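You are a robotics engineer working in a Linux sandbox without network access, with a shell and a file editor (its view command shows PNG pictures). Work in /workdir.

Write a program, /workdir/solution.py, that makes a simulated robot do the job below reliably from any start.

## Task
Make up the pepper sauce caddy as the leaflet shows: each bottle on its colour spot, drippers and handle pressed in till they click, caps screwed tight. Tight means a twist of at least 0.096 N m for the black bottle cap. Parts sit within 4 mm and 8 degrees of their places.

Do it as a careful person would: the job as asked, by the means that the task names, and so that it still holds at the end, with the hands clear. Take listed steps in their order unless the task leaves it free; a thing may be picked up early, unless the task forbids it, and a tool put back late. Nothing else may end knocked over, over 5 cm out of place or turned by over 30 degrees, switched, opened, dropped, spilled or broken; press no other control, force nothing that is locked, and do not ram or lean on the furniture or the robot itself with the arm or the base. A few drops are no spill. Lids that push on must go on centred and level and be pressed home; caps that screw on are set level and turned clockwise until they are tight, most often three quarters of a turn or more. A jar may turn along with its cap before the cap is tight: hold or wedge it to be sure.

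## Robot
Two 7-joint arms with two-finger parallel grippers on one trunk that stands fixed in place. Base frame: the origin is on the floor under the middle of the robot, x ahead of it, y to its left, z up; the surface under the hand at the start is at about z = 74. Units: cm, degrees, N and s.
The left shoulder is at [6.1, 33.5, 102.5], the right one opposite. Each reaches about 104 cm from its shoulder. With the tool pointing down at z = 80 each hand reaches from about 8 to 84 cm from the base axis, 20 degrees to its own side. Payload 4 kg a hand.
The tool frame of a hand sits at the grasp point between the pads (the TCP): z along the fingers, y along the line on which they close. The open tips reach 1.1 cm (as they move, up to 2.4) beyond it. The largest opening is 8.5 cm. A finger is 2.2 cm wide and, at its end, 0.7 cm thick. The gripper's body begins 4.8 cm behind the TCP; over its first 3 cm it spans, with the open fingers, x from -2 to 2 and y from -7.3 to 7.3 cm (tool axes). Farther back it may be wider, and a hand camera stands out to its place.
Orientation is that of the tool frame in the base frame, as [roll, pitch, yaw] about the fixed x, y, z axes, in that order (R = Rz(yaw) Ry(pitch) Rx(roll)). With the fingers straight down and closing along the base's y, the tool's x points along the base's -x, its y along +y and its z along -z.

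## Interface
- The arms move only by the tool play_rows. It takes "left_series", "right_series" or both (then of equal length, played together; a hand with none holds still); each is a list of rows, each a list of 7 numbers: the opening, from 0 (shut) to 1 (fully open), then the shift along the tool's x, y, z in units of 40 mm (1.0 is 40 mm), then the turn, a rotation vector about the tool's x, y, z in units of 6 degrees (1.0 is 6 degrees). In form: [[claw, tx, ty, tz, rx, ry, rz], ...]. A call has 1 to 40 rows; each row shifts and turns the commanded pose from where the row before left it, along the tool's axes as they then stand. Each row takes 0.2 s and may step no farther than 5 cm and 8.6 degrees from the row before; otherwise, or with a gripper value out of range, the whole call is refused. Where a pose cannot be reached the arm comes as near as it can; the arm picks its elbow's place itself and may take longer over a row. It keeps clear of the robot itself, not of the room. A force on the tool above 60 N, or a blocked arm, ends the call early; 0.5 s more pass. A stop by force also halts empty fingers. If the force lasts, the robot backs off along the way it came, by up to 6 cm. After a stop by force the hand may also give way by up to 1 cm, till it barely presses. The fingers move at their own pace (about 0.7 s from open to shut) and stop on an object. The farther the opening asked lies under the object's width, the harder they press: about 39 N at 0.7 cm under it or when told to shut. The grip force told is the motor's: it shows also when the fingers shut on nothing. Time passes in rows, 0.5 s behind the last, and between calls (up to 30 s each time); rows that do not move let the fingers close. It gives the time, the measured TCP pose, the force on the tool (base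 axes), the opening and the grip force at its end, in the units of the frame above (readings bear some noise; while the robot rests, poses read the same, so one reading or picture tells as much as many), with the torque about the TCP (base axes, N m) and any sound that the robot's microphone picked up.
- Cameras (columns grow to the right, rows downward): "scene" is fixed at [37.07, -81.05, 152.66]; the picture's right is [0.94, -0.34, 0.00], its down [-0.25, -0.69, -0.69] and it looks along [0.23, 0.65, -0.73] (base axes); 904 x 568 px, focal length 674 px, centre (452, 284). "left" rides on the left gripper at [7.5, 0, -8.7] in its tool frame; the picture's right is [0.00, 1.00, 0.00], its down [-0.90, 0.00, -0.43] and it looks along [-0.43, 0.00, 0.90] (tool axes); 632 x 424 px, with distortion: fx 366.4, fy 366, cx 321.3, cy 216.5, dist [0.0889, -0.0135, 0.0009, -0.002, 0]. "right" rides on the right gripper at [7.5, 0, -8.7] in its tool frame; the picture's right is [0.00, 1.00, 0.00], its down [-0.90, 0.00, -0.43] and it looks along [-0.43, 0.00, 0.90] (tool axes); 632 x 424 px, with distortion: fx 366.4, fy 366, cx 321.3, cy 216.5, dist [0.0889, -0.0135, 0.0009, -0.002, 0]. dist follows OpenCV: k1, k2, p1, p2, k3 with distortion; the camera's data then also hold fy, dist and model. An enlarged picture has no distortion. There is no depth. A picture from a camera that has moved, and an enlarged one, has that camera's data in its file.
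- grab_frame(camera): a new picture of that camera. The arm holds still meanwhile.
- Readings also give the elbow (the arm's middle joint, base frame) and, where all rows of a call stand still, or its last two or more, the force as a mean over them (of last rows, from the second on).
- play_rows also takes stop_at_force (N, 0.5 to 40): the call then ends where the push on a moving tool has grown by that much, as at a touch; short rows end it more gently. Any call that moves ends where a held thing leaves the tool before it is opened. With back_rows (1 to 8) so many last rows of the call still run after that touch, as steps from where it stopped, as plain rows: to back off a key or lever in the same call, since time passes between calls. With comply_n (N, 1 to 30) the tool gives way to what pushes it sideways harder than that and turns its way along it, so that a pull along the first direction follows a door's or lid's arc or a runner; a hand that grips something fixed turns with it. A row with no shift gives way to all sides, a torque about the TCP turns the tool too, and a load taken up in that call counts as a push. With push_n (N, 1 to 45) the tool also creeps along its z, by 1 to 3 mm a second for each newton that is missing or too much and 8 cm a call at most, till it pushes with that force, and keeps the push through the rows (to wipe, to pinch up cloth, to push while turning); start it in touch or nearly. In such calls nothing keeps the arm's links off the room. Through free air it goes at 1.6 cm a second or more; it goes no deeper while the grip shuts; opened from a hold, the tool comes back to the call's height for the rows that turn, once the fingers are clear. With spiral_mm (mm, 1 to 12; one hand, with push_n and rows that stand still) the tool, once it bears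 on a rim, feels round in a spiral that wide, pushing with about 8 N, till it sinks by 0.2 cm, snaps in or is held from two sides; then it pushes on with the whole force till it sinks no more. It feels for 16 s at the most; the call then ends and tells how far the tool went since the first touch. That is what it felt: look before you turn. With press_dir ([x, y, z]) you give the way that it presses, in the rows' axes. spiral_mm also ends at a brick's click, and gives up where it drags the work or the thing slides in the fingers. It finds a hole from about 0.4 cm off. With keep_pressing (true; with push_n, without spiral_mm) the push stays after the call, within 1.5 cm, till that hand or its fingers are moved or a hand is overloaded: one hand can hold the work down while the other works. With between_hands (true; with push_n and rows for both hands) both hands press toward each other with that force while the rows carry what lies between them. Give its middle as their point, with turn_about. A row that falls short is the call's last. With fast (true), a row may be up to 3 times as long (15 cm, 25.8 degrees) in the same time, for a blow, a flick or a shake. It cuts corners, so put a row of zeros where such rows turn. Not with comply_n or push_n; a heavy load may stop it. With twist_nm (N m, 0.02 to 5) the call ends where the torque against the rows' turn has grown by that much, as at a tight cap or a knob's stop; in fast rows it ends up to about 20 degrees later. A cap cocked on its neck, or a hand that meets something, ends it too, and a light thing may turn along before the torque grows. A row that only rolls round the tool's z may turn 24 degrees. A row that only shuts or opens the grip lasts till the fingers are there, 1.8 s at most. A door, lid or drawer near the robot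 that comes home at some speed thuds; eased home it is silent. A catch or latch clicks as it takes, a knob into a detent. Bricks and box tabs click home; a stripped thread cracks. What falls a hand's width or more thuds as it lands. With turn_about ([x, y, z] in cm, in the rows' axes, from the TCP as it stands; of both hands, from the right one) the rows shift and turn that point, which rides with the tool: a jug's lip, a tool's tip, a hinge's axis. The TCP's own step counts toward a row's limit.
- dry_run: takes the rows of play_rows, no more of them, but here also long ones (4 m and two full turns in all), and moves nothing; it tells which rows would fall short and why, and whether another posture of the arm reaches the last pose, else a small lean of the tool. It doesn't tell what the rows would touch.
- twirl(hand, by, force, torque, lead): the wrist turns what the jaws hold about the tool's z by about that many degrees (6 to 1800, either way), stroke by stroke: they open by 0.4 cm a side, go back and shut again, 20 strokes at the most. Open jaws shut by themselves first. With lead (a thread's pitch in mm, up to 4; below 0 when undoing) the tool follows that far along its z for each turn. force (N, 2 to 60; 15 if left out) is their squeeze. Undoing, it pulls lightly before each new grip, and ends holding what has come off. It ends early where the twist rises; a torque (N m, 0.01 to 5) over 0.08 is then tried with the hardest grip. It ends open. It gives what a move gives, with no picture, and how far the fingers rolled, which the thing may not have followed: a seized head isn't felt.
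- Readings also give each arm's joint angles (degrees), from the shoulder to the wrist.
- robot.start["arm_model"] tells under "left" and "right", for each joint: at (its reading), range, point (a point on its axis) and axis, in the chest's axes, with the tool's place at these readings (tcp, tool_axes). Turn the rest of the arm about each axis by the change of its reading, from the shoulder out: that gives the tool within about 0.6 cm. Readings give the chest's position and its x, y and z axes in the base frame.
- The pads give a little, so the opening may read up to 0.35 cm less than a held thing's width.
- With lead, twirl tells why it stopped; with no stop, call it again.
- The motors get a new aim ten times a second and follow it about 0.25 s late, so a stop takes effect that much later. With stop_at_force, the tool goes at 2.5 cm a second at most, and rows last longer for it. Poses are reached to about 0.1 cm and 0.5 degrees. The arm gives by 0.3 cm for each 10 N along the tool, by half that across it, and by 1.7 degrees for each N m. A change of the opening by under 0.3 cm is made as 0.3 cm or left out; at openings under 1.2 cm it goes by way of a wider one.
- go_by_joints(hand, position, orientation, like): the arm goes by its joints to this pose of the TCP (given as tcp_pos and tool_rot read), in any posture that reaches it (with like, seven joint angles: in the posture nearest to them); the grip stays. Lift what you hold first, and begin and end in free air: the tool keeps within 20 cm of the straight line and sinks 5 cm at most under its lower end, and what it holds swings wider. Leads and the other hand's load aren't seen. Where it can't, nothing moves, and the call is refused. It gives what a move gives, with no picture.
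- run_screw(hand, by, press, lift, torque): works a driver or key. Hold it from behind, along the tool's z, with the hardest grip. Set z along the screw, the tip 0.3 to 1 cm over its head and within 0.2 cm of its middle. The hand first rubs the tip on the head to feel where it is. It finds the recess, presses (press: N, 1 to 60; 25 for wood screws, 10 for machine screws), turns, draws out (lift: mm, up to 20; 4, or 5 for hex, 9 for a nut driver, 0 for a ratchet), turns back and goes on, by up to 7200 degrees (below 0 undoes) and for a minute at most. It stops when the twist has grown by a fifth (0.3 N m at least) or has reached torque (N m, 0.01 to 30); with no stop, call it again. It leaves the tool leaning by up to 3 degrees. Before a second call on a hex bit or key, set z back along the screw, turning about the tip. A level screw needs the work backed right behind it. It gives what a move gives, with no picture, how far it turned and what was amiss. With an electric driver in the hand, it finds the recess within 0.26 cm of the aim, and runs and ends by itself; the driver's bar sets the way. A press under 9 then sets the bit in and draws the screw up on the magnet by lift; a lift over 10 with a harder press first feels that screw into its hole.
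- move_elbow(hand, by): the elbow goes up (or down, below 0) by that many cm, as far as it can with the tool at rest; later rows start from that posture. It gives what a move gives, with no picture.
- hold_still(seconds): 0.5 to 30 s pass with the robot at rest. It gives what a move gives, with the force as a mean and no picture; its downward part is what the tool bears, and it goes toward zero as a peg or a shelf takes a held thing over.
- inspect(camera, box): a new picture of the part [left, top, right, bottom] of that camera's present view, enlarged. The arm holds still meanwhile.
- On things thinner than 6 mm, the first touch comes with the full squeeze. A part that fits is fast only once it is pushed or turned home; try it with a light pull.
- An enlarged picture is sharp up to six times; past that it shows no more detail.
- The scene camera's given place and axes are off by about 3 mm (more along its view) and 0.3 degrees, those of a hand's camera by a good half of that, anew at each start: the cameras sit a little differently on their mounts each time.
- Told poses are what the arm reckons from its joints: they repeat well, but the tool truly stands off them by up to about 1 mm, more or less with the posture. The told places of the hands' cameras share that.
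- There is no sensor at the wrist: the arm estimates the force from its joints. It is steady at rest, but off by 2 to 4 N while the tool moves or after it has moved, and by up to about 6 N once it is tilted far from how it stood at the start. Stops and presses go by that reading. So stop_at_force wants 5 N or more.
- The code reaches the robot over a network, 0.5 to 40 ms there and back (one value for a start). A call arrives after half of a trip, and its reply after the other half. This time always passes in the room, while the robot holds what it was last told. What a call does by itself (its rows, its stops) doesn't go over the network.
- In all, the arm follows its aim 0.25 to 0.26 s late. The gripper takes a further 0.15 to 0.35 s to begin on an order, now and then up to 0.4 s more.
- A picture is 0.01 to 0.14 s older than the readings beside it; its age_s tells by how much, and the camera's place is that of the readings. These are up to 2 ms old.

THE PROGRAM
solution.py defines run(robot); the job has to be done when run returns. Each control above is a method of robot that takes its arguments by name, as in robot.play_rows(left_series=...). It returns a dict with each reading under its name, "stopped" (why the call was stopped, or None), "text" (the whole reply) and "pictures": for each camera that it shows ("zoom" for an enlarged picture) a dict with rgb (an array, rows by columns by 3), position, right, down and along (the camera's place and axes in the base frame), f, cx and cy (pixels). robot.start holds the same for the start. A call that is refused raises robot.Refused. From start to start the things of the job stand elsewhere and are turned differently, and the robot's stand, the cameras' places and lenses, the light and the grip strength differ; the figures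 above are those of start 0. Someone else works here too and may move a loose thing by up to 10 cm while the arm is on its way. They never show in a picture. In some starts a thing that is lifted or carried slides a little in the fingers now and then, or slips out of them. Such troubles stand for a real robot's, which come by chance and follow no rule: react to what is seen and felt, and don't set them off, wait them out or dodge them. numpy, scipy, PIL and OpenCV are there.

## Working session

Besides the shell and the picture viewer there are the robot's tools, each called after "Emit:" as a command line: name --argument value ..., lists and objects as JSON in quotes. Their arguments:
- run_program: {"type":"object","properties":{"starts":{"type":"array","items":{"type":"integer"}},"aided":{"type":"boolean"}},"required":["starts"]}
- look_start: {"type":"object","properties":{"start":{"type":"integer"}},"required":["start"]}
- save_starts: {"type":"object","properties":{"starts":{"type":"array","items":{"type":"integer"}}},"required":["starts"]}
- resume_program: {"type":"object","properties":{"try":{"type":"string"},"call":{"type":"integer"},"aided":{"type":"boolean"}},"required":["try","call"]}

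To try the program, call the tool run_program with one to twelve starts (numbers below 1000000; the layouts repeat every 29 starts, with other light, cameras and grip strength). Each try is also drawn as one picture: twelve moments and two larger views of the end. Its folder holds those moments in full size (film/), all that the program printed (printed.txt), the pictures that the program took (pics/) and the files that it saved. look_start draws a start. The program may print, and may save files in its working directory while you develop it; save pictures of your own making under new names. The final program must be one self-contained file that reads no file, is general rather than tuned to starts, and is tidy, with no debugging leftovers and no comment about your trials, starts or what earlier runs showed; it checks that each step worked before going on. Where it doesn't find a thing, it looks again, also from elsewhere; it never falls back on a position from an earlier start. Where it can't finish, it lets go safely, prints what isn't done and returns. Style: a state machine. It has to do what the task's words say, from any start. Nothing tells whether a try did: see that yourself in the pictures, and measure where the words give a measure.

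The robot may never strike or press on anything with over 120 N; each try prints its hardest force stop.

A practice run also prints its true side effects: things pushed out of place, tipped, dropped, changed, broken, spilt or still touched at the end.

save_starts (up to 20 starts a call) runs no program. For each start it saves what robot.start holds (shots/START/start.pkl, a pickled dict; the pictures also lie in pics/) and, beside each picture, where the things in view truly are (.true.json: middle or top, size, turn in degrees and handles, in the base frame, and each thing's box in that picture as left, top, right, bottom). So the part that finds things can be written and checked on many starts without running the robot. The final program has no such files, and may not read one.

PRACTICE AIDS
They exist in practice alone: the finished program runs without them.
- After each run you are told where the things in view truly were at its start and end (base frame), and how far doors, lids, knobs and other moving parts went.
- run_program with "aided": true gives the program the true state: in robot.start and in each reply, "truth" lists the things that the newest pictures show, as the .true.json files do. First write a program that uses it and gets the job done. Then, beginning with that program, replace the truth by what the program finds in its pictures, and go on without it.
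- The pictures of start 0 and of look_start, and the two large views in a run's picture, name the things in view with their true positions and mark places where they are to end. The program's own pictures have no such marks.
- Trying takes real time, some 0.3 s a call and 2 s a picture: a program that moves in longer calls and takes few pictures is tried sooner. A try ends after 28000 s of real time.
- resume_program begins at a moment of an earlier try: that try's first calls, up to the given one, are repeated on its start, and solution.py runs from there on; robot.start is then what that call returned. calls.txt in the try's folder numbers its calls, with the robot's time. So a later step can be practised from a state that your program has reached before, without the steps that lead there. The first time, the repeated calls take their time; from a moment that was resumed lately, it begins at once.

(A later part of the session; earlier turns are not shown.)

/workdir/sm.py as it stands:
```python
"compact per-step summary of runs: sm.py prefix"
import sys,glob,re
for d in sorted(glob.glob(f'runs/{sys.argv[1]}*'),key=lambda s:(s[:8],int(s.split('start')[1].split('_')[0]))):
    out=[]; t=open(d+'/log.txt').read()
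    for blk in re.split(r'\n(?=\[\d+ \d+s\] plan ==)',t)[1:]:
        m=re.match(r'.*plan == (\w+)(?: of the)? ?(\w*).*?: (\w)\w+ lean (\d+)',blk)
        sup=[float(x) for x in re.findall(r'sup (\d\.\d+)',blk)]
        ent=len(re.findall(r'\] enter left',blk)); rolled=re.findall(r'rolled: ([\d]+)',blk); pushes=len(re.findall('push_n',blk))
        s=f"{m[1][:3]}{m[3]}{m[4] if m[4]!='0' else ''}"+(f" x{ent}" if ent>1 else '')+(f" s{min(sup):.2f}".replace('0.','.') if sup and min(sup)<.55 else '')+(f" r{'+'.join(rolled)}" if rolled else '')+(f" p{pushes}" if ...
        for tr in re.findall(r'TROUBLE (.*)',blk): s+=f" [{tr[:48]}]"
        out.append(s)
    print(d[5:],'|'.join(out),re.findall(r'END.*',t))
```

Emit:
run_program --starts '[146,174,175,177,178,179,180,181,183,185,186,188]' --aided true

```text
start 146: the program ran to its end; ended at 987 s after 493 calls; force stops 0; side effects: none; picture: runs/026_start146/film.png
truly, at the start (base frame, cm): gift caddy middle [53.3, -12.7, 76.6], turned 180.0 degrees; long pale divider middle [63.3, 13.5, 76.6], turned -89.0 degrees; short dark divider middle [67.8, 13.6, 76.6], turned -89.0 degrees; red sauce bottle middle [54.7, 35.0, 79.6], turned -77.0 degrees; yellow sauce bottle middle [80.3, 8.3, 79.6], turned -142.0 degrees; green sauce bottle middle [78.3, 0.8, 79.6], turned -85.0 degrees; brown sauce bottle middle [53.6, 5.6, 79.6], turned -116.0 degrees; white dripper middle [60.2, -52.0, 75.0], turned 72.0 degrees; black bottle cap middle [77.3, -18.3, 75.6], turned 11.0 degrees; white dripper middle [72.2, -17.0, 75.0], turned 42.0 degrees; black bottle cap middle [54.7, -27.3, 75.6], turned 143.0 degrees; white dripper middle [84.7, -42.4, 75.0], turned -61.0 degrees; black bottle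 cap middle [67.5, -3.0, 75.6], turned 103.0 degrees; white dripper middle [72.0, -51.5, 75.0], turned -124.0 degrees; black bottle cap middle [78.4, -27.6, 75.6], turned 154.0 degrees; caddy handle middle [72.3, 13.7, 82.3], turned -89.0 degrees
truly, at the end (base frame, cm): gift caddy middle [46.3, -6.3, 76.6], turned 164.0 degrees; long pale divider middle [46.3, -6.3, 77.0], turned 164.0 degrees; short dark divider middle [46.2, -6.3, 77.0], turned -106.0 degrees; red sauce bottle middle [49.5, -4.4, 80.4], turned -107.0 degrees; yellow sauce bottle middle [44.5, -3.1, 80.4], turned 72.0 degrees; green sauce bottle middle [48.2, -9.5, 80.4], turned 163.0 degrees; brown sauce bottle middle [43.0, -8.1, 80.4], turned -107.0 degrees; black bottle cap middle [44.5, -3.1, 86.0], turned 13.0 degrees; black bottle cap middle [43.0, -8.1, 86.0], turned 176.0 degrees; black bottle cap middle [48.2, -9.5, 86.0], turned 107.0 degrees; black bottle cap middle [49.5, -4.4, 86.0], turned 143.0 degrees; caddy handle middle [46.3, -6.3, 82.8], turned 164.0 degrees
Trouble: the fingers closed to 1.4 cm on the dripper
Trouble: the caddy is not where it was

start 174: the program ran to its end; ended at 912 s after 463 calls; force stops 0; side effects: none; picture: runs/026_start174/film.png
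truly, at the start (base frame, cm): gift caddy middle [51.1, -21.5, 76.6], turned -168.0 degrees; long pale divider middle [73.3, 18.0, 76.6], turned -86.0 degrees; short dark divider middle [77.8, 18.3, 76.6], turned -86.0 degrees; red sauce bottle middle [52.6, 28.5, 79.6], turned -19.0 degrees; yellow sauce bottle middle [60.7, 28.6, 79.6], turned 17.0 degrees; green sauce bottle middle [58.2, 16.8, 79.6], turned -74.0 degrees; brown sauce bottle middle [63.6, -2.3, 79.6], turned 6.0 degrees; white dripper middle [79.2, -44.6, 75.0], turned 40.0 degrees; black bottle cap middle [74.2, -26.8, 75.6], turned 90.0 degrees; white dripper middle [65.8, -20.3, 75.0], turned -119.0 degrees; black bottle cap middle [58.2, -40.7, 75.6], turned 31.0 degrees; white dripper middle [76.8, -21.2, 75.0], turned -129.0 degrees; black bottle cap middle [58.8, -47.2, 75.6], turned -39.0 degrees; white dripper middle [59.1, -35.4, 75.0], turned -75.0 degrees; black bottle cap middle [71.0, -12.3, 75.6], turned 70.0 degrees; caddy handle middle [82.3, 18.6, 82.3], turned -86.0 degrees
truly, at the end (base frame, cm): gift caddy middle [42.1, -9.5, 76.6], turned 163.0 degrees; long pale divider middle [42.1, -9.6, 77.0], turned 163.0 degrees; short dark divider middle [42.0, -9.5, 77.0], turned -107.0 degrees; red sauce bottle middle [45.4, -7.7, 80.4], turned -108.0 degrees; yellow sauce bottle middle [40.3, -6.3, 80.4], turned -18.0 degrees; green sauce bottle middle [43.9, -12.8, 80.4], turned -108.0 degrees; brown sauce bottle middle [38.8, -11.3, 80.4], turned -17.0 degrees; black bottle cap middle [45.4, -7.7, 86.0], turned 112.0 degrees; black bottle cap middle [38.8, -11.3, 86.0], turned 43.0 degrees; black bottle cap middle [40.3, -6.3, 86.0], turned 9.0 degrees; black bottle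 cap middle [43.9, -12.8, 86.0], turned 70.0 degrees; caddy handle middle [42.1, -9.5, 82.8], turned 163.0 degrees; dripper rack middle [65.0, -37.0, 74.6], turned -90.0 degrees

start 175: the program ran to its end; ended at 987 s after 506 calls; force stops 0; side effects: none; picture: runs/026_start175/film.png
truly, at the start (base frame, cm): gift caddy middle [53.3, -12.7, 76.6], turned 180.0 degrees; long pale divider middle [63.3, 13.5, 76.6], turned -89.0 degrees; short dark divider middle [67.8, 13.6, 76.6], turned -89.0 degrees; red sauce bottle middle [54.7, 35.0, 79.6], turned -77.0 degrees; yellow sauce bottle middle [80.3, 8.3, 79.6], turned -142.0 degrees; green sauce bottle middle [78.3, 0.8, 79.6], turned -85.0 degrees; brown sauce bottle middle [53.6, 5.6, 79.6], turned -116.0 degrees; white dripper middle [60.2, -52.0, 75.0], turned 72.0 degrees; black bottle cap middle [77.3, -18.3, 75.6], turned 11.0 degrees; white dripper middle [72.2, -17.0, 75.0], turned 42.0 degrees; black bottle cap middle [54.7, -27.3, 75.6], turned 143.0 degrees; white dripper middle [84.7, -42.4, 75.0], turned -61.0 degrees; black bottle cap middle [67.5, -3.0, 75.6], turned 103.0 degrees; white dripper middle [72.0, -51.5, 75.0], turned -124.0 degrees; black bottle cap middle [78.4, -27.6, 75.6], turned 154.0 degrees; caddy handle middle [72.3, 13.7, 82.3], turned -89.0 degrees
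truly, at the end (base frame, cm): gift caddy middle [46.5, -5.6, 76.6], turned 159.0 degrees; long pale divider middle [46.5, -5.7, 77.0], turned 159.0 degrees; short dark divider middle [46.5, -5.6, 77.0], turned -111.0 degrees; red sauce bottle middle [49.9, -4.2, 80.4], turned -113.0 degrees; yellow sauce bottle middle [45.0, -2.2, 80.4], turned 67.0 degrees; green sauce bottle middle [48.0, -9.0, 80.4], turned 158.0 degrees; brown sauce bottle middle [43.1, -7.2, 80.4], turned -112.0 degrees; black bottle cap middle [45.0, -2.2, 86.0], turned 32.0 degrees; black bottle cap middle [43.1, -7.2, 86.0], turned 150.0 degrees; black bottle cap middle [48.0, -9.0, 86.0], turned 105.0 degrees; black bottle cap middle [49.9, -4.2, 86.0], turned 132.0 degrees; caddy handle middle [46.5, -5.6, 82.8], turned 158.0 degrees
Trouble: the caddy is not where it was
Trouble: the caddy is not where it was

start 177: the program ran to its end; ended at 984 s after 510 calls; force stops 0; side effects: none; picture: runs/026_start177/film.png
truly, at the start (base frame, cm): gift caddy middle [64.2, -2.0, 76.6], turned -115.0 degrees; long pale divider middle [56.7, 20.6, 76.6], turned -57.0 degrees; short dark divider middle [60.5, 23.0, 76.6], turned -57.0 degrees; red sauce bottle middle [39.9, 5.1, 79.6], turned 14.0 degrees; yellow sauce bottle middle [59.4, 44.5, 79.6], turned 40.0 degrees; green sauce bottle middle [52.2, -17.6, 79.6], turned 74.0 degrees; brown sauce bottle middle [31.2, 26.4, 79.6], turned -105.0 degrees; white dripper middle [59.9, -18.6, 75.0], turned 122.0 degrees; black bottle cap middle [46.2, -43.1, 75.6], turned 126.0 degrees; white dripper middle [51.5, -8.4, 75.0], turned -159.0 degrees; black bottle cap middle [72.2, -25.3, 75.6], turned -165.0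 degrees; white dripper middle [73.5, -37.5, 75.0], turned 4.0 degrees; black bottle cap middle [74.3, -32.7, 75.6], turned -177.0 degrees; white dripper middle [74.6, -43.2, 75.0], turned -6.0 degrees; black bottle cap middle [58.5, -50.7, 75.6], turned 93.0 degrees; caddy handle middle [64.2, 25.5, 82.3], turned -57.0 degrees
truly, at the end (base frame, cm): gift caddy middle [53.8, 2.4, 76.6], turned 156.0 degrees; long pale divider middle [53.7, 2.3, 77.0], turned -24.0 degrees; short dark divider middle [53.7, 2.4, 77.0], turned -114.0 degrees; red sauce bottle middle [57.2, 3.7, 80.4], turned -25.0 degrees; yellow sauce bottle middle [52.4, 5.8, 80.4], turned -25.0 degrees; green sauce bottle middle [55.2, -1.1, 80.4], turned 65.0 degrees; brown sauce bottle middle [50.3, 0.9, 80.4], turned -114.0 degrees; black bottle cap middle [57.2, 3.7, 86.0], turned 97.0 degrees; black bottle cap middle [50.3, 0.9, 86.0], turned -161.0 degrees; black bottle cap middle [55.2, -1.1, 86.0], turned -156.0 degrees; black bottle cap middle [52.4, 5.8, 86.0], turned 122.0 degrees; caddy handle middle [53.8, 2.4, 82.8], turned -24.0 degrees
Trouble: the dripper slipped out of the fingers

start 178: the program ran to its end; ended at 870 s after 424 calls; force stops 0; side effects: none; picture: runs/026_start178/film.png
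truly, at the start (base frame, cm): gift caddy middle [53.1, 1.9, 76.6], turned -87.0 degrees; long pale divider middle [73.1, 31.4, 76.6], turned -104.0 degrees; short dark divider middle [77.5, 30.3, 76.6], turned -104.0 degrees; red sauce bottle middle [72.9, 15.2, 79.6], turned 12.0 degrees; yellow sauce bottle middle [46.7, 43.5, 79.6], turned 72.0 degrees; green sauce bottle middle [42.6, 23.8, 79.6], turned 12.0 degrees; brown sauce bottle middle [47.8, 32.1, 79.6], turned -72.0 degrees; white dripper middle [70.2, -3.4, 75.0], turned 0.0 degrees; black bottle cap middle [44.2, -11.3, 75.6], turned -117.0 degrees; white dripper middle [73.7, 7.0, 75.0], turned 119.0 degrees; black bottle cap middle [54.2, -11.5, 75.6], turned -21.0 degrees; white dripper middle [59.2, -11.6, 75.0], turned 27.0 degrees; black bottle cap middle [62.9, 6.2, 75.6], turned -107.0 degrees; white dripper middle [75.8, -3.4, 75.0], turned 121.0 degrees; black bottle cap middle [55.8, -33.5, 75.6], turned 36.0 degrees; caddy handle middle [81.8, 29.2, 82.3], turned -104.0 degrees
truly, at the end (base frame, cm): gift caddy middle [53.5, 1.6, 76.6], turned -95.0 degrees; long pale divider middle [53.6, 1.6, 77.0], turned 85.0 degrees; short dark divider middle [53.5, 1.5, 77.0], turned -5.0 degrees; red sauce bottle middle [51.1, 4.3, 80.4], turned -7.0 degrees; yellow sauce bottle middle [50.5, -0.8, 80.4], turned -7.0 degrees; green sauce bottle middle [56.4, 4.0, 80.4], turned -7.0 degrees; brown sauce bottle middle [55.9, -1.3, 80.4], turned -96.0 degrees; black bottle cap middle [56.4, 4.0, 86.0], turned -106.0 degrees; black bottle cap middle [55.9, -1.3, 86.0], turned 19.0 degrees; black bottle cap middle [50.5, -0.8, 86.0], turned -127.0 degrees; black bottle cap middle [51.1,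 4.3, 86.0], turned 81.0 degrees; caddy handle middle [53.5, 1.6, 82.8], turned -95.0 degrees

start 179: the program ran to its end; ended at 1061 s after 522 calls; force stops 0; side effects: none; picture: runs/026_start179/film.png
truly, at the start (base frame, cm): gift caddy middle [73.4, -7.3, 76.6], turned -178.0 degrees; long pale divider middle [74.9, 23.2, 76.6], turned -78.0 degrees; short dark divider middle [79.3, 24.1, 76.6], turned -78.0 degrees; red sauce bottle middle [66.7, 8.4, 79.6], turned -124.0 degrees; yellow sauce bottle middle [60.5, 25.6, 79.6], turned -34.0 degrees; green sauce bottle middle [60.3, -1.5, 79.6], turned 13.0 degrees; brown sauce bottle middle [50.0, 6.2, 79.6], turned 170.0 degrees; white dripper middle [53.7, -5.7, 75.0], turned 89.0 degrees; black bottle cap middle [55.9, -26.8, 75.6], turned 10.0 degrees; white dripper middle [63.9, -18.4, 75.0], turned -59.0 degrees; black bottle cap middle [44.5, -38.6, 75.6], turned 124.0 degrees; white dripper middle [50.6, -35.4, 75.0], turned 14.0 degrees; black bottle cap middle [69.0, -18.1, 75.6], turned 138.0 degrees; white dripper middle [75.1, -31.3, 75.0], turned 58.0 degrees; black bottle cap middle [78.1, -45.0, 75.6], turned -32.0 degrees; caddy handle middle [83.7, 25.0, 82.3], turned -78.0 degrees
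truly, at the end (base frame, cm): gift caddy middle [43.7, -7.7, 76.6], turned 67.0 degrees; long pale divider middle [43.7, -7.6, 77.0], turned -113.0 degrees; short dark divider middle [43.8, -7.6, 77.0], turned -23.0 degrees; red sauce bottle middle [45.1, -11.1, 80.4], turned 154.0 degrees; yellow sauce bottle middle [47.3, -6.3, 80.4], turned -115.0 degrees; green sauce bottle middle [40.2, -9.1, 80.4], turned -24.0 degrees; brown sauce bottle middle [42.4, -4.3, 80.4], turned 157.0 degrees; black bottle cap middle [42.4, -4.3, 86.0], turned 18.0 degrees; black bottle cap middle [47.3, -6.3, 86.0], turned 122.0 degrees; black bottle cap middle [40.2, -9.1, 86.0], turned 151.0 degrees; black bottle cap middle [45.1, -11.1, 86.0], turned -8.0 degrees; caddy handle middle [43.7, -7.7, 82.8], turned -113.0 degrees
Trouble: the dripper slipped out of the fingers
Trouble: the cap is not where it was
Trouble: the caddy is not where it was

start 180: the program ran to its end; ended at 891 s after 459 calls; force stops 0; side effects: none; picture: runs/026_start180/film.png
truly, at the start (base frame, cm): gift caddy middle [52.5, -10.8, 76.6], turned -177.0 degrees; long pale divider middle [64.5, 27.6, 76.6], turned -118.0 degrees; short dark divider middle [68.4, 25.5, 76.6], turned -118.0 degrees; red sauce bottle middle [50.4, 17.6, 79.6], turned 7.0 degrees; yellow sauce bottle middle [65.4, 3.2, 79.6], turned -70.0 degrees; green sauce bottle middle [87.2, 16.9, 79.6], turned -128.0 degrees; brown sauce bottle middle [51.7, 25.1, 79.6], turned 102.0 degrees; white dripper middle [76.7, -9.9, 75.0], turned 86.0 degrees; black bottle cap middle [56.5, -37.7, 75.6], turned 14.0 degrees; white dripper middle [59.1, -20.5, 75.0], turned 21.0 degrees; black bottle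 cap middle [60.0, -45.5, 75.6], turned -100.0 degrees; white dripper middle [74.3, -4.9, 75.0], turned 91.0 degrees; black bottle cap middle [66.1, -9.4, 75.6], turned -92.0 degrees; white dripper middle [56.2, -31.2, 75.0], turned -71.0 degrees; black bottle cap middle [43.3, -42.9, 75.6], turned -43.0 degrees; caddy handle middle [72.4, 23.4, 82.3], turned -118.0 degrees
truly, at the end (base frame, cm): gift caddy middle [45.7, -6.7, 76.6], turned 161.0 degrees; long pale divider middle [45.6, -6.8, 77.0], turned 161.0 degrees; short dark divider middle [45.6, -6.7, 77.0], turned 71.0 degrees; red sauce bottle middle [49.0, -5.0, 80.4], turned -21.0 degrees; yellow sauce bottle middle [44.0, -3.4, 80.4], turned -110.0 degrees; green sauce bottle middle [47.3, -10.0, 80.4], turned -110.0 degrees; brown sauce bottle middle [42.3, -8.4, 80.4], turned 70.0 degrees; black bottle cap middle [47.3, -10.0, 86.0], turned 33.0 degrees; black bottle cap middle [44.0, -3.4, 86.0], turned -67.0 degrees; black bottle cap middle [42.3, -8.4, 86.0], turned -96.0 degrees; black bottle cap middle [49.0, -5.0, 86.0], turned 1.0 degrees; caddy handle middle [45.7, -6.7, 82.8], turned 161.0 degrees

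start 181: the program ran to its end; ended at 990 s after 496 calls; force stops 0; side effects: none; picture: runs/026_start181/film.png
truly, at the start (base frame, cm): gift caddy middle [48.1, 5.1, 76.6], turned -55.0 degrees; long pale divider middle [53.9, 29.6, 76.6], turned -99.0 degrees; short dark divider middle [58.3, 28.9, 76.6], turned -99.0 degrees; red sauce bottle middle [76.4, 11.2, 79.6], turned -98.0 degrees; yellow sauce bottle middle [81.3, 23.3, 79.6], turned 150.0 degrees; green sauce bottle middle [43.3, 21.4, 79.6], turned 6.0 degrees; brown sauce bottle middle [69.5, -8.5, 79.6], turned -72.0 degrees; white dripper middle [39.4, -33.5, 75.0], turned -119.0 degrees; black bottle cap middle [41.8, -9.7, 75.6], turned -105.0 degrees; white dripper middle [67.5, -23.9, 75.0], turned -117.0 degrees; black bottle cap middle [73.0, -15.8, 75.6], turned 79.0 degrees; white dripper middle [38.1, -26.4, 75.0], turned -46.0 degrees; black bottle cap middle [62.5, 0.6, 75.6], turned 27.0 degrees; white dripper middle [44.1, -37.5, 75.0], turned 167.0 degrees; black bottle cap middle [70.4, -1.8, 75.6], turned -161.0 degrees; caddy handle middle [62.8, 28.3, 82.3], turned -99.0 degrees
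truly, at the end (base frame, cm): gift caddy middle [48.3, 5.4, 76.6], turned -70.0 degrees; long pale divider middle [48.3, 5.5, 77.0], turned 110.0 degrees; short dark divider middle [48.3, 5.4, 77.0], turned -160.0 degrees; red sauce bottle middle [45.0, 6.9, 80.4], turned -72.0 degrees; yellow sauce bottle middle [46.7, 1.9, 80.4], turned 108.0 degrees; green sauce bottle middle [49.8, 8.9, 80.4], turned -70.0 degrees; brown sauce bottle middle [51.6, 3.9, 80.4], turned -71.0 degrees; black bottle cap middle [49.8, 8.9, 86.0], turned -78.0 degrees; black bottle cap middle [46.7, 1.9, 86.0], turned 93.0 degrees; black bottle cap middle [51.6, 3.9, 86.0], turned 34.0 degrees; black bottle cap middle [45.0, 6.9, 86.0], turned 176.0 degrees; caddy handle middle [48.3, 5.4, 82.8], turned 110.0 degrees
Trouble: the fingers closed to 1.3 cm on the dripper
Trouble: the caddy is not where it was

start 183: the program ran to its end; ended at 957 s after 478 calls; force stops 0; side effects: none; picture: runs/026_start183/film.png
truly, at the start (base frame, cm): gift caddy middle [46.1, 17.2, 76.6], turned 79.0 degrees; long pale divider middle [63.3, 12.0, 76.6], turned -53.0 degrees; short dark divider middle [66.9, 14.8, 76.6], turned -53.0 degrees; red sauce bottle middle [55.4, 31.0, 79.6], turned 159.0 degrees; yellow sauce bottle middle [82.9, 20.4, 79.6], turned -153.0 degrees; green sauce bottle middle [83.6, 3.6, 79.6], turned -72.0 degrees; brown sauce bottle middle [44.9, 44.2, 79.6], turned 101.0 degrees; white dripper middle [76.0, -8.5, 75.0], turned -74.0 degrees; black bottle cap middle [73.1, -14.9, 75.6], turned -92.0 degrees; white dripper middle [68.4, -3.7, 75.0], turned -45.0 degrees; black bottle cap middle [79.8, -16.3, 75.6], turned 99.0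 degrees; white dripper middle [75.6, -29.6, 75.0], turned 33.0 degrees; black bottle cap middle [57.9, -38.8, 75.6], turned 4.0 degrees; white dripper middle [70.1, -42.2, 75.0], turned 163.0 degrees; black bottle cap middle [56.5, -8.9, 75.6], turned 35.0 degrees; caddy handle middle [70.4, 17.5, 82.3], turned -53.0 degrees
truly, at the end (base frame, cm): gift caddy middle [42.2, 9.7, 76.6], turned 55.0 degrees; long pale divider middle [42.1, 9.8, 77.0], turned -125.0 degrees; short dark divider middle [42.2, 9.8, 77.0], turned -35.0 degrees; red sauce bottle middle [42.8, 6.1, 80.4], turned 144.0 degrees; yellow sauce bottle middle [45.8, 10.3, 80.4], turned -125.0 degrees; green sauce bottle middle [38.5, 9.0, 80.4], turned -36.0 degrees; brown sauce bottle middle [41.5, 13.3, 80.4], turned 55.0 degrees; white dripper middle [38.5, 9.0, 86.2], turned -49.0 degrees; black bottle cap middle [45.8, 10.3, 86.0], turned -64.0 degrees; white dripper middle [41.5, 13.3, 86.2], turned -50.0 degrees; black bottle cap middle [42.8, 6.1, 86.0], turned 98.0 degrees; black bottle cap middle [38.5, 9.0, 86.0], turned 59.0 degrees; black bottle cap middle [41.5, 13.3, 86.0], turned 59.0 degrees; caddy handle middle [42.2, 9.7, 82.8], turned 56.0 degrees
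Trouble: the fingers closed to 1.4 cm on the dripper

start 185: the program ran to its end; ended at 889 s after 460 calls; force stops 0; side effects: none; picture: runs/026_start185/film.png
truly, at the start (base frame, cm): gift caddy middle [52.5, -4.4, 76.6], turned -16.0 degrees; long pale divider middle [62.7, 25.6, 76.6], turned -105.0 degrees; short dark divider middle [67.1, 24.4, 76.6], turned -105.0 degrees; red sauce bottle middle [51.0, 34.0, 79.6], turned 44.0 degrees; yellow sauce bottle middle [45.9, 27.3, 79.6], turned -177.0 degrees; green sauce bottle middle [39.2, 14.6, 79.6], turned 132.0 degrees; brown sauce bottle middle [81.8, 27.4, 79.6], turned 74.0 degrees; white dripper middle [50.0, 8.3, 75.0], turned 166.0 degrees; black bottle cap middle [67.7, -25.9, 75.6], turned -45.0 degrees; white dripper middle [67.7, -9.1, 75.0], turned -72.0 degrees; black bottle cap middle [29.9, -35.0, 75.6], turned 174.0 degrees; white dripper middle [67.8, -43.1, 75.0], turned 77.0 degrees; black bottle cap middle [69.4, -31.1, 75.6], turned -6.0 degrees; white dripper middle [47.1, -17.6, 75.0], turned 148.0 degrees; black bottle cap middle [44.2, -35.7, 75.6], turned 22.0 degrees; caddy handle middle [71.4, 23.2, 82.3], turned -105.0 degrees
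truly, at the end (base frame, cm): gift caddy middle [52.6, -4.6, 76.6], turned -21.0 degrees; long pale divider middle [52.6, -4.5, 77.0], turned 159.0 degrees; short dark divider middle [52.6, -4.6, 77.0], turned -111.0 degrees; red sauce bottle middle [49.1, -6.2, 80.4], turned -22.0 degrees; yellow sauce bottle middle [54.0, -8.1, 80.4], turned 158.0 degrees; green sauce bottle middle [51.0, -1.2, 80.4], turned 69.0 degrees; brown sauce bottle middle [55.9, -3.1, 80.4], turned 68.0 degrees; white dripper middle [55.9, -3.1, 86.2], turned 159.0 degrees; black bottle cap middle [55.9, -3.1, 86.0], turned -37.0 degrees; black bottle cap middle [49.1, -6.2, 86.0], turned -85.0 degrees; black bottle cap middle [51.0, -1.2, 86.0], turned 18.0 degrees; black bottle cap middle [54.0, -8.1, 86.0], turned 46.0 degrees; caddy handle middle [52.6, -4.6, 82.8], turned 159.0 degrees

start 186: the program ran to its end; ended at 888 s after 426 calls; force stops 0; side effects: none; picture: runs/026_start186/film.png
truly, at the start (base frame, cm): gift caddy middle [48.6, -7.2, 76.6], turned -132.0 degrees; long pale divider middle [60.6, 17.9, 76.6], turned -94.0 degrees; short dark divider middle [65.1, 17.7, 76.6], turned -94.0 degrees; red sauce bottle middle [80.3, 23.2, 79.6], turned -151.0 degrees; yellow sauce bottle middle [38.9, 40.7, 79.6], turned 104.0 degrees; green sauce bottle middle [70.0, 35.2, 79.6], turned -7.0 degrees; brown sauce bottle middle [56.5, 41.9, 79.6], turned 34.0 degrees; white dripper middle [52.6, 6.9, 75.0], turned -6.0 degrees; black bottle cap middle [52.2, -51.5, 75.6], turned 162.0 degrees; white dripper middle [54.3, -28.9, 75.0], turned -4.0 degrees; black bottle cap middle [68.2, -10.2, 75.6], turned -172.0 degrees; white dripper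 middle [71.4, -19.8, 75.0], turned 169.0 degrees; black bottle cap middle [70.2, -42.2, 75.6], turned 39.0 degrees; white dripper middle [69.2, -15.0, 75.0], turned -70.0 degrees; black bottle cap middle [44.5, -23.2, 75.6], turned -95.0 degrees; caddy handle middle [69.6, 17.4, 82.3], turned -94.0 degrees
truly, at the end (base frame, cm): gift caddy middle [48.7, -7.3, 76.6], turned -135.0 degrees; long pale divider middle [48.8, -7.4, 77.0], turned -135.0 degrees; short dark divider middle [48.7, -7.4, 77.0], turned 135.0 degrees; red sauce bottle middle [48.7, -3.7, 80.4], turned 134.0 degrees; yellow sauce bottle middle [45.0, -7.5, 80.4], turned 44.0 degrees; green sauce bottle middle [52.4, -7.4, 80.4], turned -46.0 degrees; brown sauce bottle middle [48.8, -11.1, 80.4], turned -47.0 degrees; white dripper middle [48.8, -11.1, 86.2], turned -23.0 degrees; black bottle cap middle [48.7, -3.7, 86.0], turned -152.0 degrees; black bottle cap middle [48.8, -11.1, 86.0], turned -172.0 degrees; black bottle cap middle [52.4, -7.4, 86.0], turned 71.0 degrees; black bottle cap middle [45.0, -7.5, 86.0], turned -78.0 degrees; caddy handle middle [48.7, -7.3, 82.8], turned -135.0 degrees

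start 188: the program ran to its end; ended at 879 s after 442 calls; force stops 0; side effects: none; picture: runs/026_start188/film.png
truly, at the start (base frame, cm): gift caddy middle [43.2, 5.7, 76.6], turned 9.0 degrees; long pale divider middle [55.9, 26.5, 76.6], turned -78.0 degrees; short dark divider middle [60.3, 27.5, 76.6], turned -78.0 degrees; red sauce bottle middle [41.9, 39.4, 79.6], turned -22.0 degrees; yellow sauce bottle middle [79.0, 38.6, 79.6], turned 129.0 degrees; green sauce bottle middle [43.7, 25.4, 79.6], turned -172.0 degrees; brown sauce bottle middle [45.2, 49.5, 79.6], turned -156.0 degrees; white dripper middle [75.1, -6.9, 75.0], turned -38.0 degrees; black bottle cap middle [58.1, 3.6, 75.6], turned 101.0 degrees; white dripper middle [56.9, -9.5, 75.0], turned 20.0 degrees; black bottle cap middle [65.0, -35.7, 75.6], turned 0.0 degrees; white dripper middle [65.1, -24.4, 75.0], turned -153.0 degrees; black bottle cap middle [39.7, -8.8, 75.6], turned -31.0 degrees; white dripper middle [54.4, -29.8, 75.0], turned 72.0 degrees; black bottle cap middle [48.7, -10.4, 75.6], turned 20.0 degrees; caddy handle middle [64.7, 28.4, 82.3], turned -78.0 degrees
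truly, at the end (base frame, cm): gift caddy middle [43.4, 5.1, 76.6], turned -14.0 degrees; long pale divider middle [43.4, 5.1, 77.0], turned 166.0 degrees; short dark divider middle [43.5, 5.0, 77.0], turned -104.0 degrees; red sauce bottle middle [40.2, 3.1, 80.4], turned -105.0 degrees; yellow sauce bottle middle [45.4, 1.9, 80.4], turned -15.0 degrees; green sauce bottle middle [41.4, 8.3, 80.4], turned 165.0 degrees; brown sauce bottle middle [46.6, 7.1, 80.4], turned 166.0 degrees; black bottle cap middle [46.6, 7.1, 86.0], turned 87.0 degrees; black bottle cap middle [40.2, 3.1, 86.0], turned 31.0 degrees; black bottle cap middle [45.4, 1.9, 86.0], turned -34.0 degrees; black bottle cap middle [41.4, 8.3, 86.0], turned 19.0 degrees; caddy handle middle [43.4, 5.1, 82.8], turned -13.0 degrees
```

```bash
cd /workdir; python3 sm.py 026 | cut -c1-420; for s in 026_start146 026_start181 026_start183 025_start152 025_start154; do echo "=== $s"; grep -B4 -A8 "TROUBLE the fingers closed" runs/$s/log.txt | cut -c1-220; done
```

```text
026_start146 cadl|lonl x2|shol10|brol|grel24|yell24|redl|drir|drir|drir [the fingers closed to 1.4 cm on the dripper ]|drir|drir20|capr r718|capr r716|capr10 s.28 r702 [the caddy is not where it was ]|capr10 r716|hanl20 s.54 p3 ['END real 1873 left 0']
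026_start174 cadl|lonl|shol x2|brol12|grel|yell|redl|drir|drir|drir10|drir10|capr r708|capr r700|capr s.26 r703|capr s.22 r716|hanl20 s.19 p3 ['END real 1835 left 0']
026_start175 cadl|lonl|shol10|brol|grel24|yell24|redl|drir|drir|drir|drir20|capr r706|capr x2 r693|capr10 s.44 r713|capr10 x2 s.20 r700 [the caddy is not where it was ] [the caddy is not where it was ]|hanl20 p3 ['END real 1898 left 0']
026_start177 cadl|lonl|shol|brol12 x2|grel12|yell|redl|dril|dril10|drir|drir10 [the dripper slipped out of the fingers ]|setr28 s.54|setr45|drir|capr r689|capr r688|capr s.21 r702|capr s.19 r689|hanl23 s.18 p3 ['END real 1967 left 0']
026_start178 lonl|shol|brol|grel|yell|redl12|dril|dril10|dril10|dril20|capl r672|capl r717|capl r682|capr r705|hanl20 p3 ['END real 1655 left 0']
026_start179 cadl15|lonl10|shol|brol|grel|yell|redl|dril10|drir|drir|drir10 [the dripper slipped out of the fingers ]|setr12 s.50|setr28 s.53|drir|capr r690|capr s.01 [the cap is not where it was ]|capr s.35 r693|capr r700|capr10 s.27 r713 [the caddy is not where it was ]|hanl20 p3 ['END real 2079 left 0']
026_start180 cadl|lonl|shol10|brol|grel24|yell|redl|drir|drir|drir10|drir10|capr r693|capr r716|capr r693|capr s.20 r700|hanl20 s.17 p3 ['END real 1705 left 0']
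026_start181 lonl|shol10 x2|bror12|grer|yell12|redl12|dril|drir [the fingers closed to 1.3 cm on the dripper ]|drir|drir10|drir10|capr r693|capr r706|capr r697|capr10 x2 s.22 r696 [the caddy is not where it was ]|hanl20 p3 ['END real 1934 left 0']
026_start183 cadl|lonl|shol x2|brol|grel24|yell24|redl|dril10 [the fingers closed to 1.4 cm on the dripper ]|dril|drir10|drir|drir10|capr r707|capr r672|capr r708|capr10 r707|hanl20 p3 ['END real 1770 left 0']
026_start185 lonl|shol10|brol12|grel|yell|redl|dril|dril|dril10|drir|capr x2 r689|capr r689|capr r689|capr20 x4 r702|hanl20 p3 ['END real 1715 left 0']
026_start186 lonl|shor10|brol|grel|yell|redl12|dril|drir|drir|drir|capr r701|capr r672|capr r712|capr r672|hanl20 p3 ['END real 1658 left 0']
026_start188 lonl|shol10 x2|brol|grel|yell12|redl|dril|drir|drir|drir10|capr r709|capr r696|capr s.38 r687|capr s.36 r700|hanl20 s.12 p3 ['END real 1673 left 0']
=== 026_start146
[234 356s] press left [-0.03  0.01  0.    0.19 -0.1  -0.01] misses 0
[237 358s]    #42 see dripper sup 0.80 [-0.02  0.18  0.   -0.06 -0.06  0.  ] true white dri d[-0.07  0.17 -0.  ] yaw-18 tilt0
[237 358s] plan == dripper of the yellow bottle: right lean 0 at [ 71.97 -51.57]
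[240 364s]    #43 see dripper sup 0.81 [ 0.04 -0.12 -0.02  0.   -0.    0.  ] true white dri d[-0.01  0.19  0.02] yaw-34 tilt0
[243 369s] TROUBLE the fingers closed to 1.4 cm on the dripper 
[257 395s]     locate 0.32 0.33 0.33 0.33 0.32 0.32 0.32 0.32 0.32 0.32 0.32 0.32 0.32 0.32 0.27 0.33 0.33 0.32 0.37 0.33 0.33
[257 395s] search found dripper at [ 66.36 -50.98  75.  ] up [0. 0. 1.] true white dri d[0.04 0.08 0.  ] tilt0
[257 395s] plan == dripper of the yellow bottle: right lean 0 at [ 66.36 -50.98]
[260 405s]    #44 see dripper sup 0.82 [-0.04 -0.03 -0.03 -0.   -0.    0.  ] true white dri d[0.08 0.11 0.03] yaw-34 tilt0
[265 412s] take w 2.07 g 37.6 F [-0.4 -1.7 -0.8]
[269 419s]    #45 load dripper sup 0.70 [ 0.07  0.18 -0.11  0.11  0.43 -0.  ] true white dri d[-0.03  0.24  0.03] yaw-33 tilt2
[270 419s]    #46 see yellow bottle sup 0.56 [ 0.17  0.19  0.02 -0.    0.   -0.  ] true yellow sa d[-0.03  0.15  0.01] yaw-0 tilt0
[272 424s] enter left [-0.01 -0.    0.13 -0.23 -0.26 -0.14] misses 0
=== 026_start181
[190 297s] press left [ 0.01 -0.05  0.   -0.01  0.06 -0.17] misses 0
[193 299s]    #33 see dripper sup 0.83 [ 0.   -0.05 -0.03  0.04 -0.09  0.  ] true white dri d[0.09 0.05 0.03] yaw44 tilt0
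[193 299s] plan == dripper of the green bottle: right lean 0 at [ 67.39 -23.9 ]
[199 310s]    #34 see dripper sup 0.85 [-0.04  0.04 -0.06 -0.    0.    0.  ] true white dri d[ 0.14 -0.04  0.06] yaw-27 tilt0
[202 316s] TROUBLE the fingers closed to 1.3 cm on the dripper 
[216 346s]     locate 0.29 0.33 0.32 0.33 0.32 0.33 0.33 0.33 0.33 0.33 0.33 0.33 0.33 0.33 0.28 0.33 0.33 0.33 0.33 0.33 0.33
[216 346s] search found dripper at [ 74.04 -19.33  75.  ] up [0. 0. 1.] true white dri d[0.16 0.03 0.  ] tilt0
[216 346s] plan == dripper of the green bottle: right lean 0 at [ 74.04 -19.33]
[219 357s]    #35 see dripper sup 0.85 [-0.04  0.1  -0.06 -0.   -0.    0.  ] true white dri d[ 0.2  -0.07  0.06] yaw-27 tilt0
[224 365s] take w 2.07 g 33.2 F [0.1 0.9 0.8]
[227 370s]    #36 load dripper sup 0.75 [ 0.05  0.16  0.07 -0.06  0.4  -0.  ] true white dri d[0.22 0.04 0.08] yaw-27 tilt0
[228 370s]    #37 see green bottle sup 0.69 [-0.06 -0.1   0.03  0.    0.   -0.22] true green sau d[0.25 0.01 0.02] yaw1 tilt0
[235 378s] enter left [-0.03 -0.01  0.04 -0.04 -0.26 -0.26] misses 0
=== 026_start183
[186 274s] lower left [-0.03 -0.02 -0.04 -0.03  0.   -0.16] misses 0
[190 278s]    #36 see red bottle sup 0.76 [-0.06 -0.02 -0.01 -0.08  0.11  0.04] true red sauce d[-0.2  -0.21 -0.06] yaw-0 tilt0
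[190 278s] plan == dripper of the brown bottle: left lean 10 at [68.59 -3.47]
[193 282s]    #37 see dripper sup 0.82 [-0.02  0.01 -0.02 -0.   -0.    0.  ] true white dri d[-0.17 -0.24  0.02] yaw45 tilt0
[196 287s] TROUBLE the fingers closed to 1.4 cm on the dripper 
[210 314s]     locate 0.31 0.33 0.33 0.33 0.33 0.33 0.33 0.33 0.33 0.33 0.33 0.33 0.33 0.33 0.26 0.33 0.33 0.33 0.37 0.33 0.33
[210 314s] search found dripper at [59.35 -5.05 75.  ] up [0. 0. 1.] true white dri d[-0.15 -0.15  0.  ] tilt0
[210 314s] plan == dripper of the brown bottle: left lean 0 at [59.35 -5.05]
[213 326s]    #38 see dripper sup 0.85 [ 0.05 -0.08 -0.01 -0.    0.    0.  ] true white dri d[-0.2  -0.08  0.01] yaw-43 tilt0
[217 333s] take w 2.07 g 25.7 F [ 0.6 -0.5  0.1]
[220 336s]    #39 load dripper sup 0.78 [ 0.01 -0.09  0.02  0.07  0.71  0.  ] true white dri d[-0.18 -0.09  0.03] yaw-44 tilt0
[221 336s]    #40 see brown bottle sup 0.74 [ 0.07 -0.03 -0.01  0.   -0.   -0.64] true brown sau d[-0.15 -0.08 -0.06] yaw0 tilt0
[224 342s] enter left [ 0.02  0.05  0.05 -0.1   0.06 -0.14] misses 0
=== 025_start152
[227 322s] press left [-0.02 -0.04 -0.07  0.11 -0.2   0.19] misses 0
[230 324s]    #42 see dripper sup 0.78 [ 0.02 -0.04 -0.05  0.04 -0.07  0.  ] true white dri d[0.08 0.14 0.07] yaw43 tilt0
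[230 324s] plan == dripper of the green bottle: right lean 0 at [ 67.46 -23.96]
[235 335s]    #43 see dripper sup 0.84 [-0.11 -0.01 -0.03 -0.    0.    0.  ] true white dri d[0.15 0.07 0.03] yaw-27 tilt0
[238 340s] TROUBLE the fingers closed to 1.3 cm on the dripper 
[252 371s]     locate 0.22 0.23 0.19 0.19 0.18 0.23 0.23 0.17 0.23 0.23 0.20 0.19 0.16 0.19 0.18 0.22 0.23 0.24 0.26 0.23 0.23
[252 371s] search found dripper at [ 66.39 -14.15  75.  ] up [0. 0. 1.] true white dri d[0.01 0.05 0.  ] tilt0
[252 371s] plan == dripper of the green bottle: right lean 0 at [ 66.39 -14.15]
[255 382s]    #44 see dripper sup 0.84 [-0.16 -0.06 -0.03 -0.   -0.    0.  ] true white dri d[0.16 0.11 0.03] yaw-24 tilt0
[259 390s] take w 2.08 g 29.7 F [-2.2  0.1 -0.2]
[263 395s]    #45 load dripper sup 0.71 [0.03 0.25 0.05 0.18 0.78 0.  ] true white dri d[ 0.21  0.19 -0.1 ] yaw-22 tilt2
[264 395s]    #46 see green bottle sup 0.66 [ 0.04 -0.11  0.02  0.    0.   -0.  ] true green sau d[0.21 0.16 0.02] yaw-0 tilt0
[268 400s] enter left [-0.01 -0.    0.17  0.23 -0.02  0.08] misses 0
=== 025_start154
[367 710s] tighten caddy 55.0 bottle-caddy -2.0 cap-bottle 47.0 z 86.0 tz [-0.01, 0.07, 0.13, 0.28, 0.43, 0.57, 0.05]
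[370 712s]    #60 see cap sup 0.82 [-0.05 -0.07 -0.11 -0.   -0.02  0.  ] true black bot d[0.06 0.14 0.14] yaw-6 tilt0
[370 712s] plan == cap of the red bottle: right lean 10 at [ 79.77 -16.35]
[373 717s]    #61 see cap sup 0.74 [ 0.07 -0.15 -0.03  0.    0.    0.  ] true black bot d[-0.03  0.2   0.03] yaw9 tilt0
[377 723s] TROUBLE the fingers closed to 2.2 cm on the cap 
[391 745s]     locate 0.37 0.37 0.37 0.37 0.37 0.36 0.36 0.37 0.38 0.30 0.36 0.34 0.37 0.32 0.38 0.32 0.37 0.37 0.38 0.37 0.37
[391 745s] search found cap at [ 76.12 -19.79  75.52] up [0. 0. 1.] true black bot d[-0.02  0.09  0.08] tilt0
[391 745s] plan == cap of the red bottle: right lean 10 at [ 76.12 -19.79]
[394 756s]    #62 see cap sup 0.64 [-0.06 -0.06 -0.03  0.    0.    0.  ] true black bot d[0.04 0.15 0.03] yaw14 tilt0
[398 763s] take w 2.95 g 22.4 F [2.7 0.2 0. ]
[401 768s]    #63 load cap sup 0.85 [ 0.04  0.12 -0.06  0.06 -0.05  0.  ] true black bot d[0.02 0.19 0.01] yaw14 tilt0
[402 768s]    #64 see dripper sup 0.57 [-0.38  0.35 -0.    0.    0.    0.  ] true white dri d[-0.17  0.15 -0.  ] yaw28 tilt0
[405 773s]      play_rows {'stop_at_force': 7} off [-0.12  0.01  0.81] F [ 1.9 -1.1  1.1] T [0.13 0.07 0.05] w 2.95 | stopped in row 9 (right hand): the force on the tool changed by as much as was asked; the commanded po
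```

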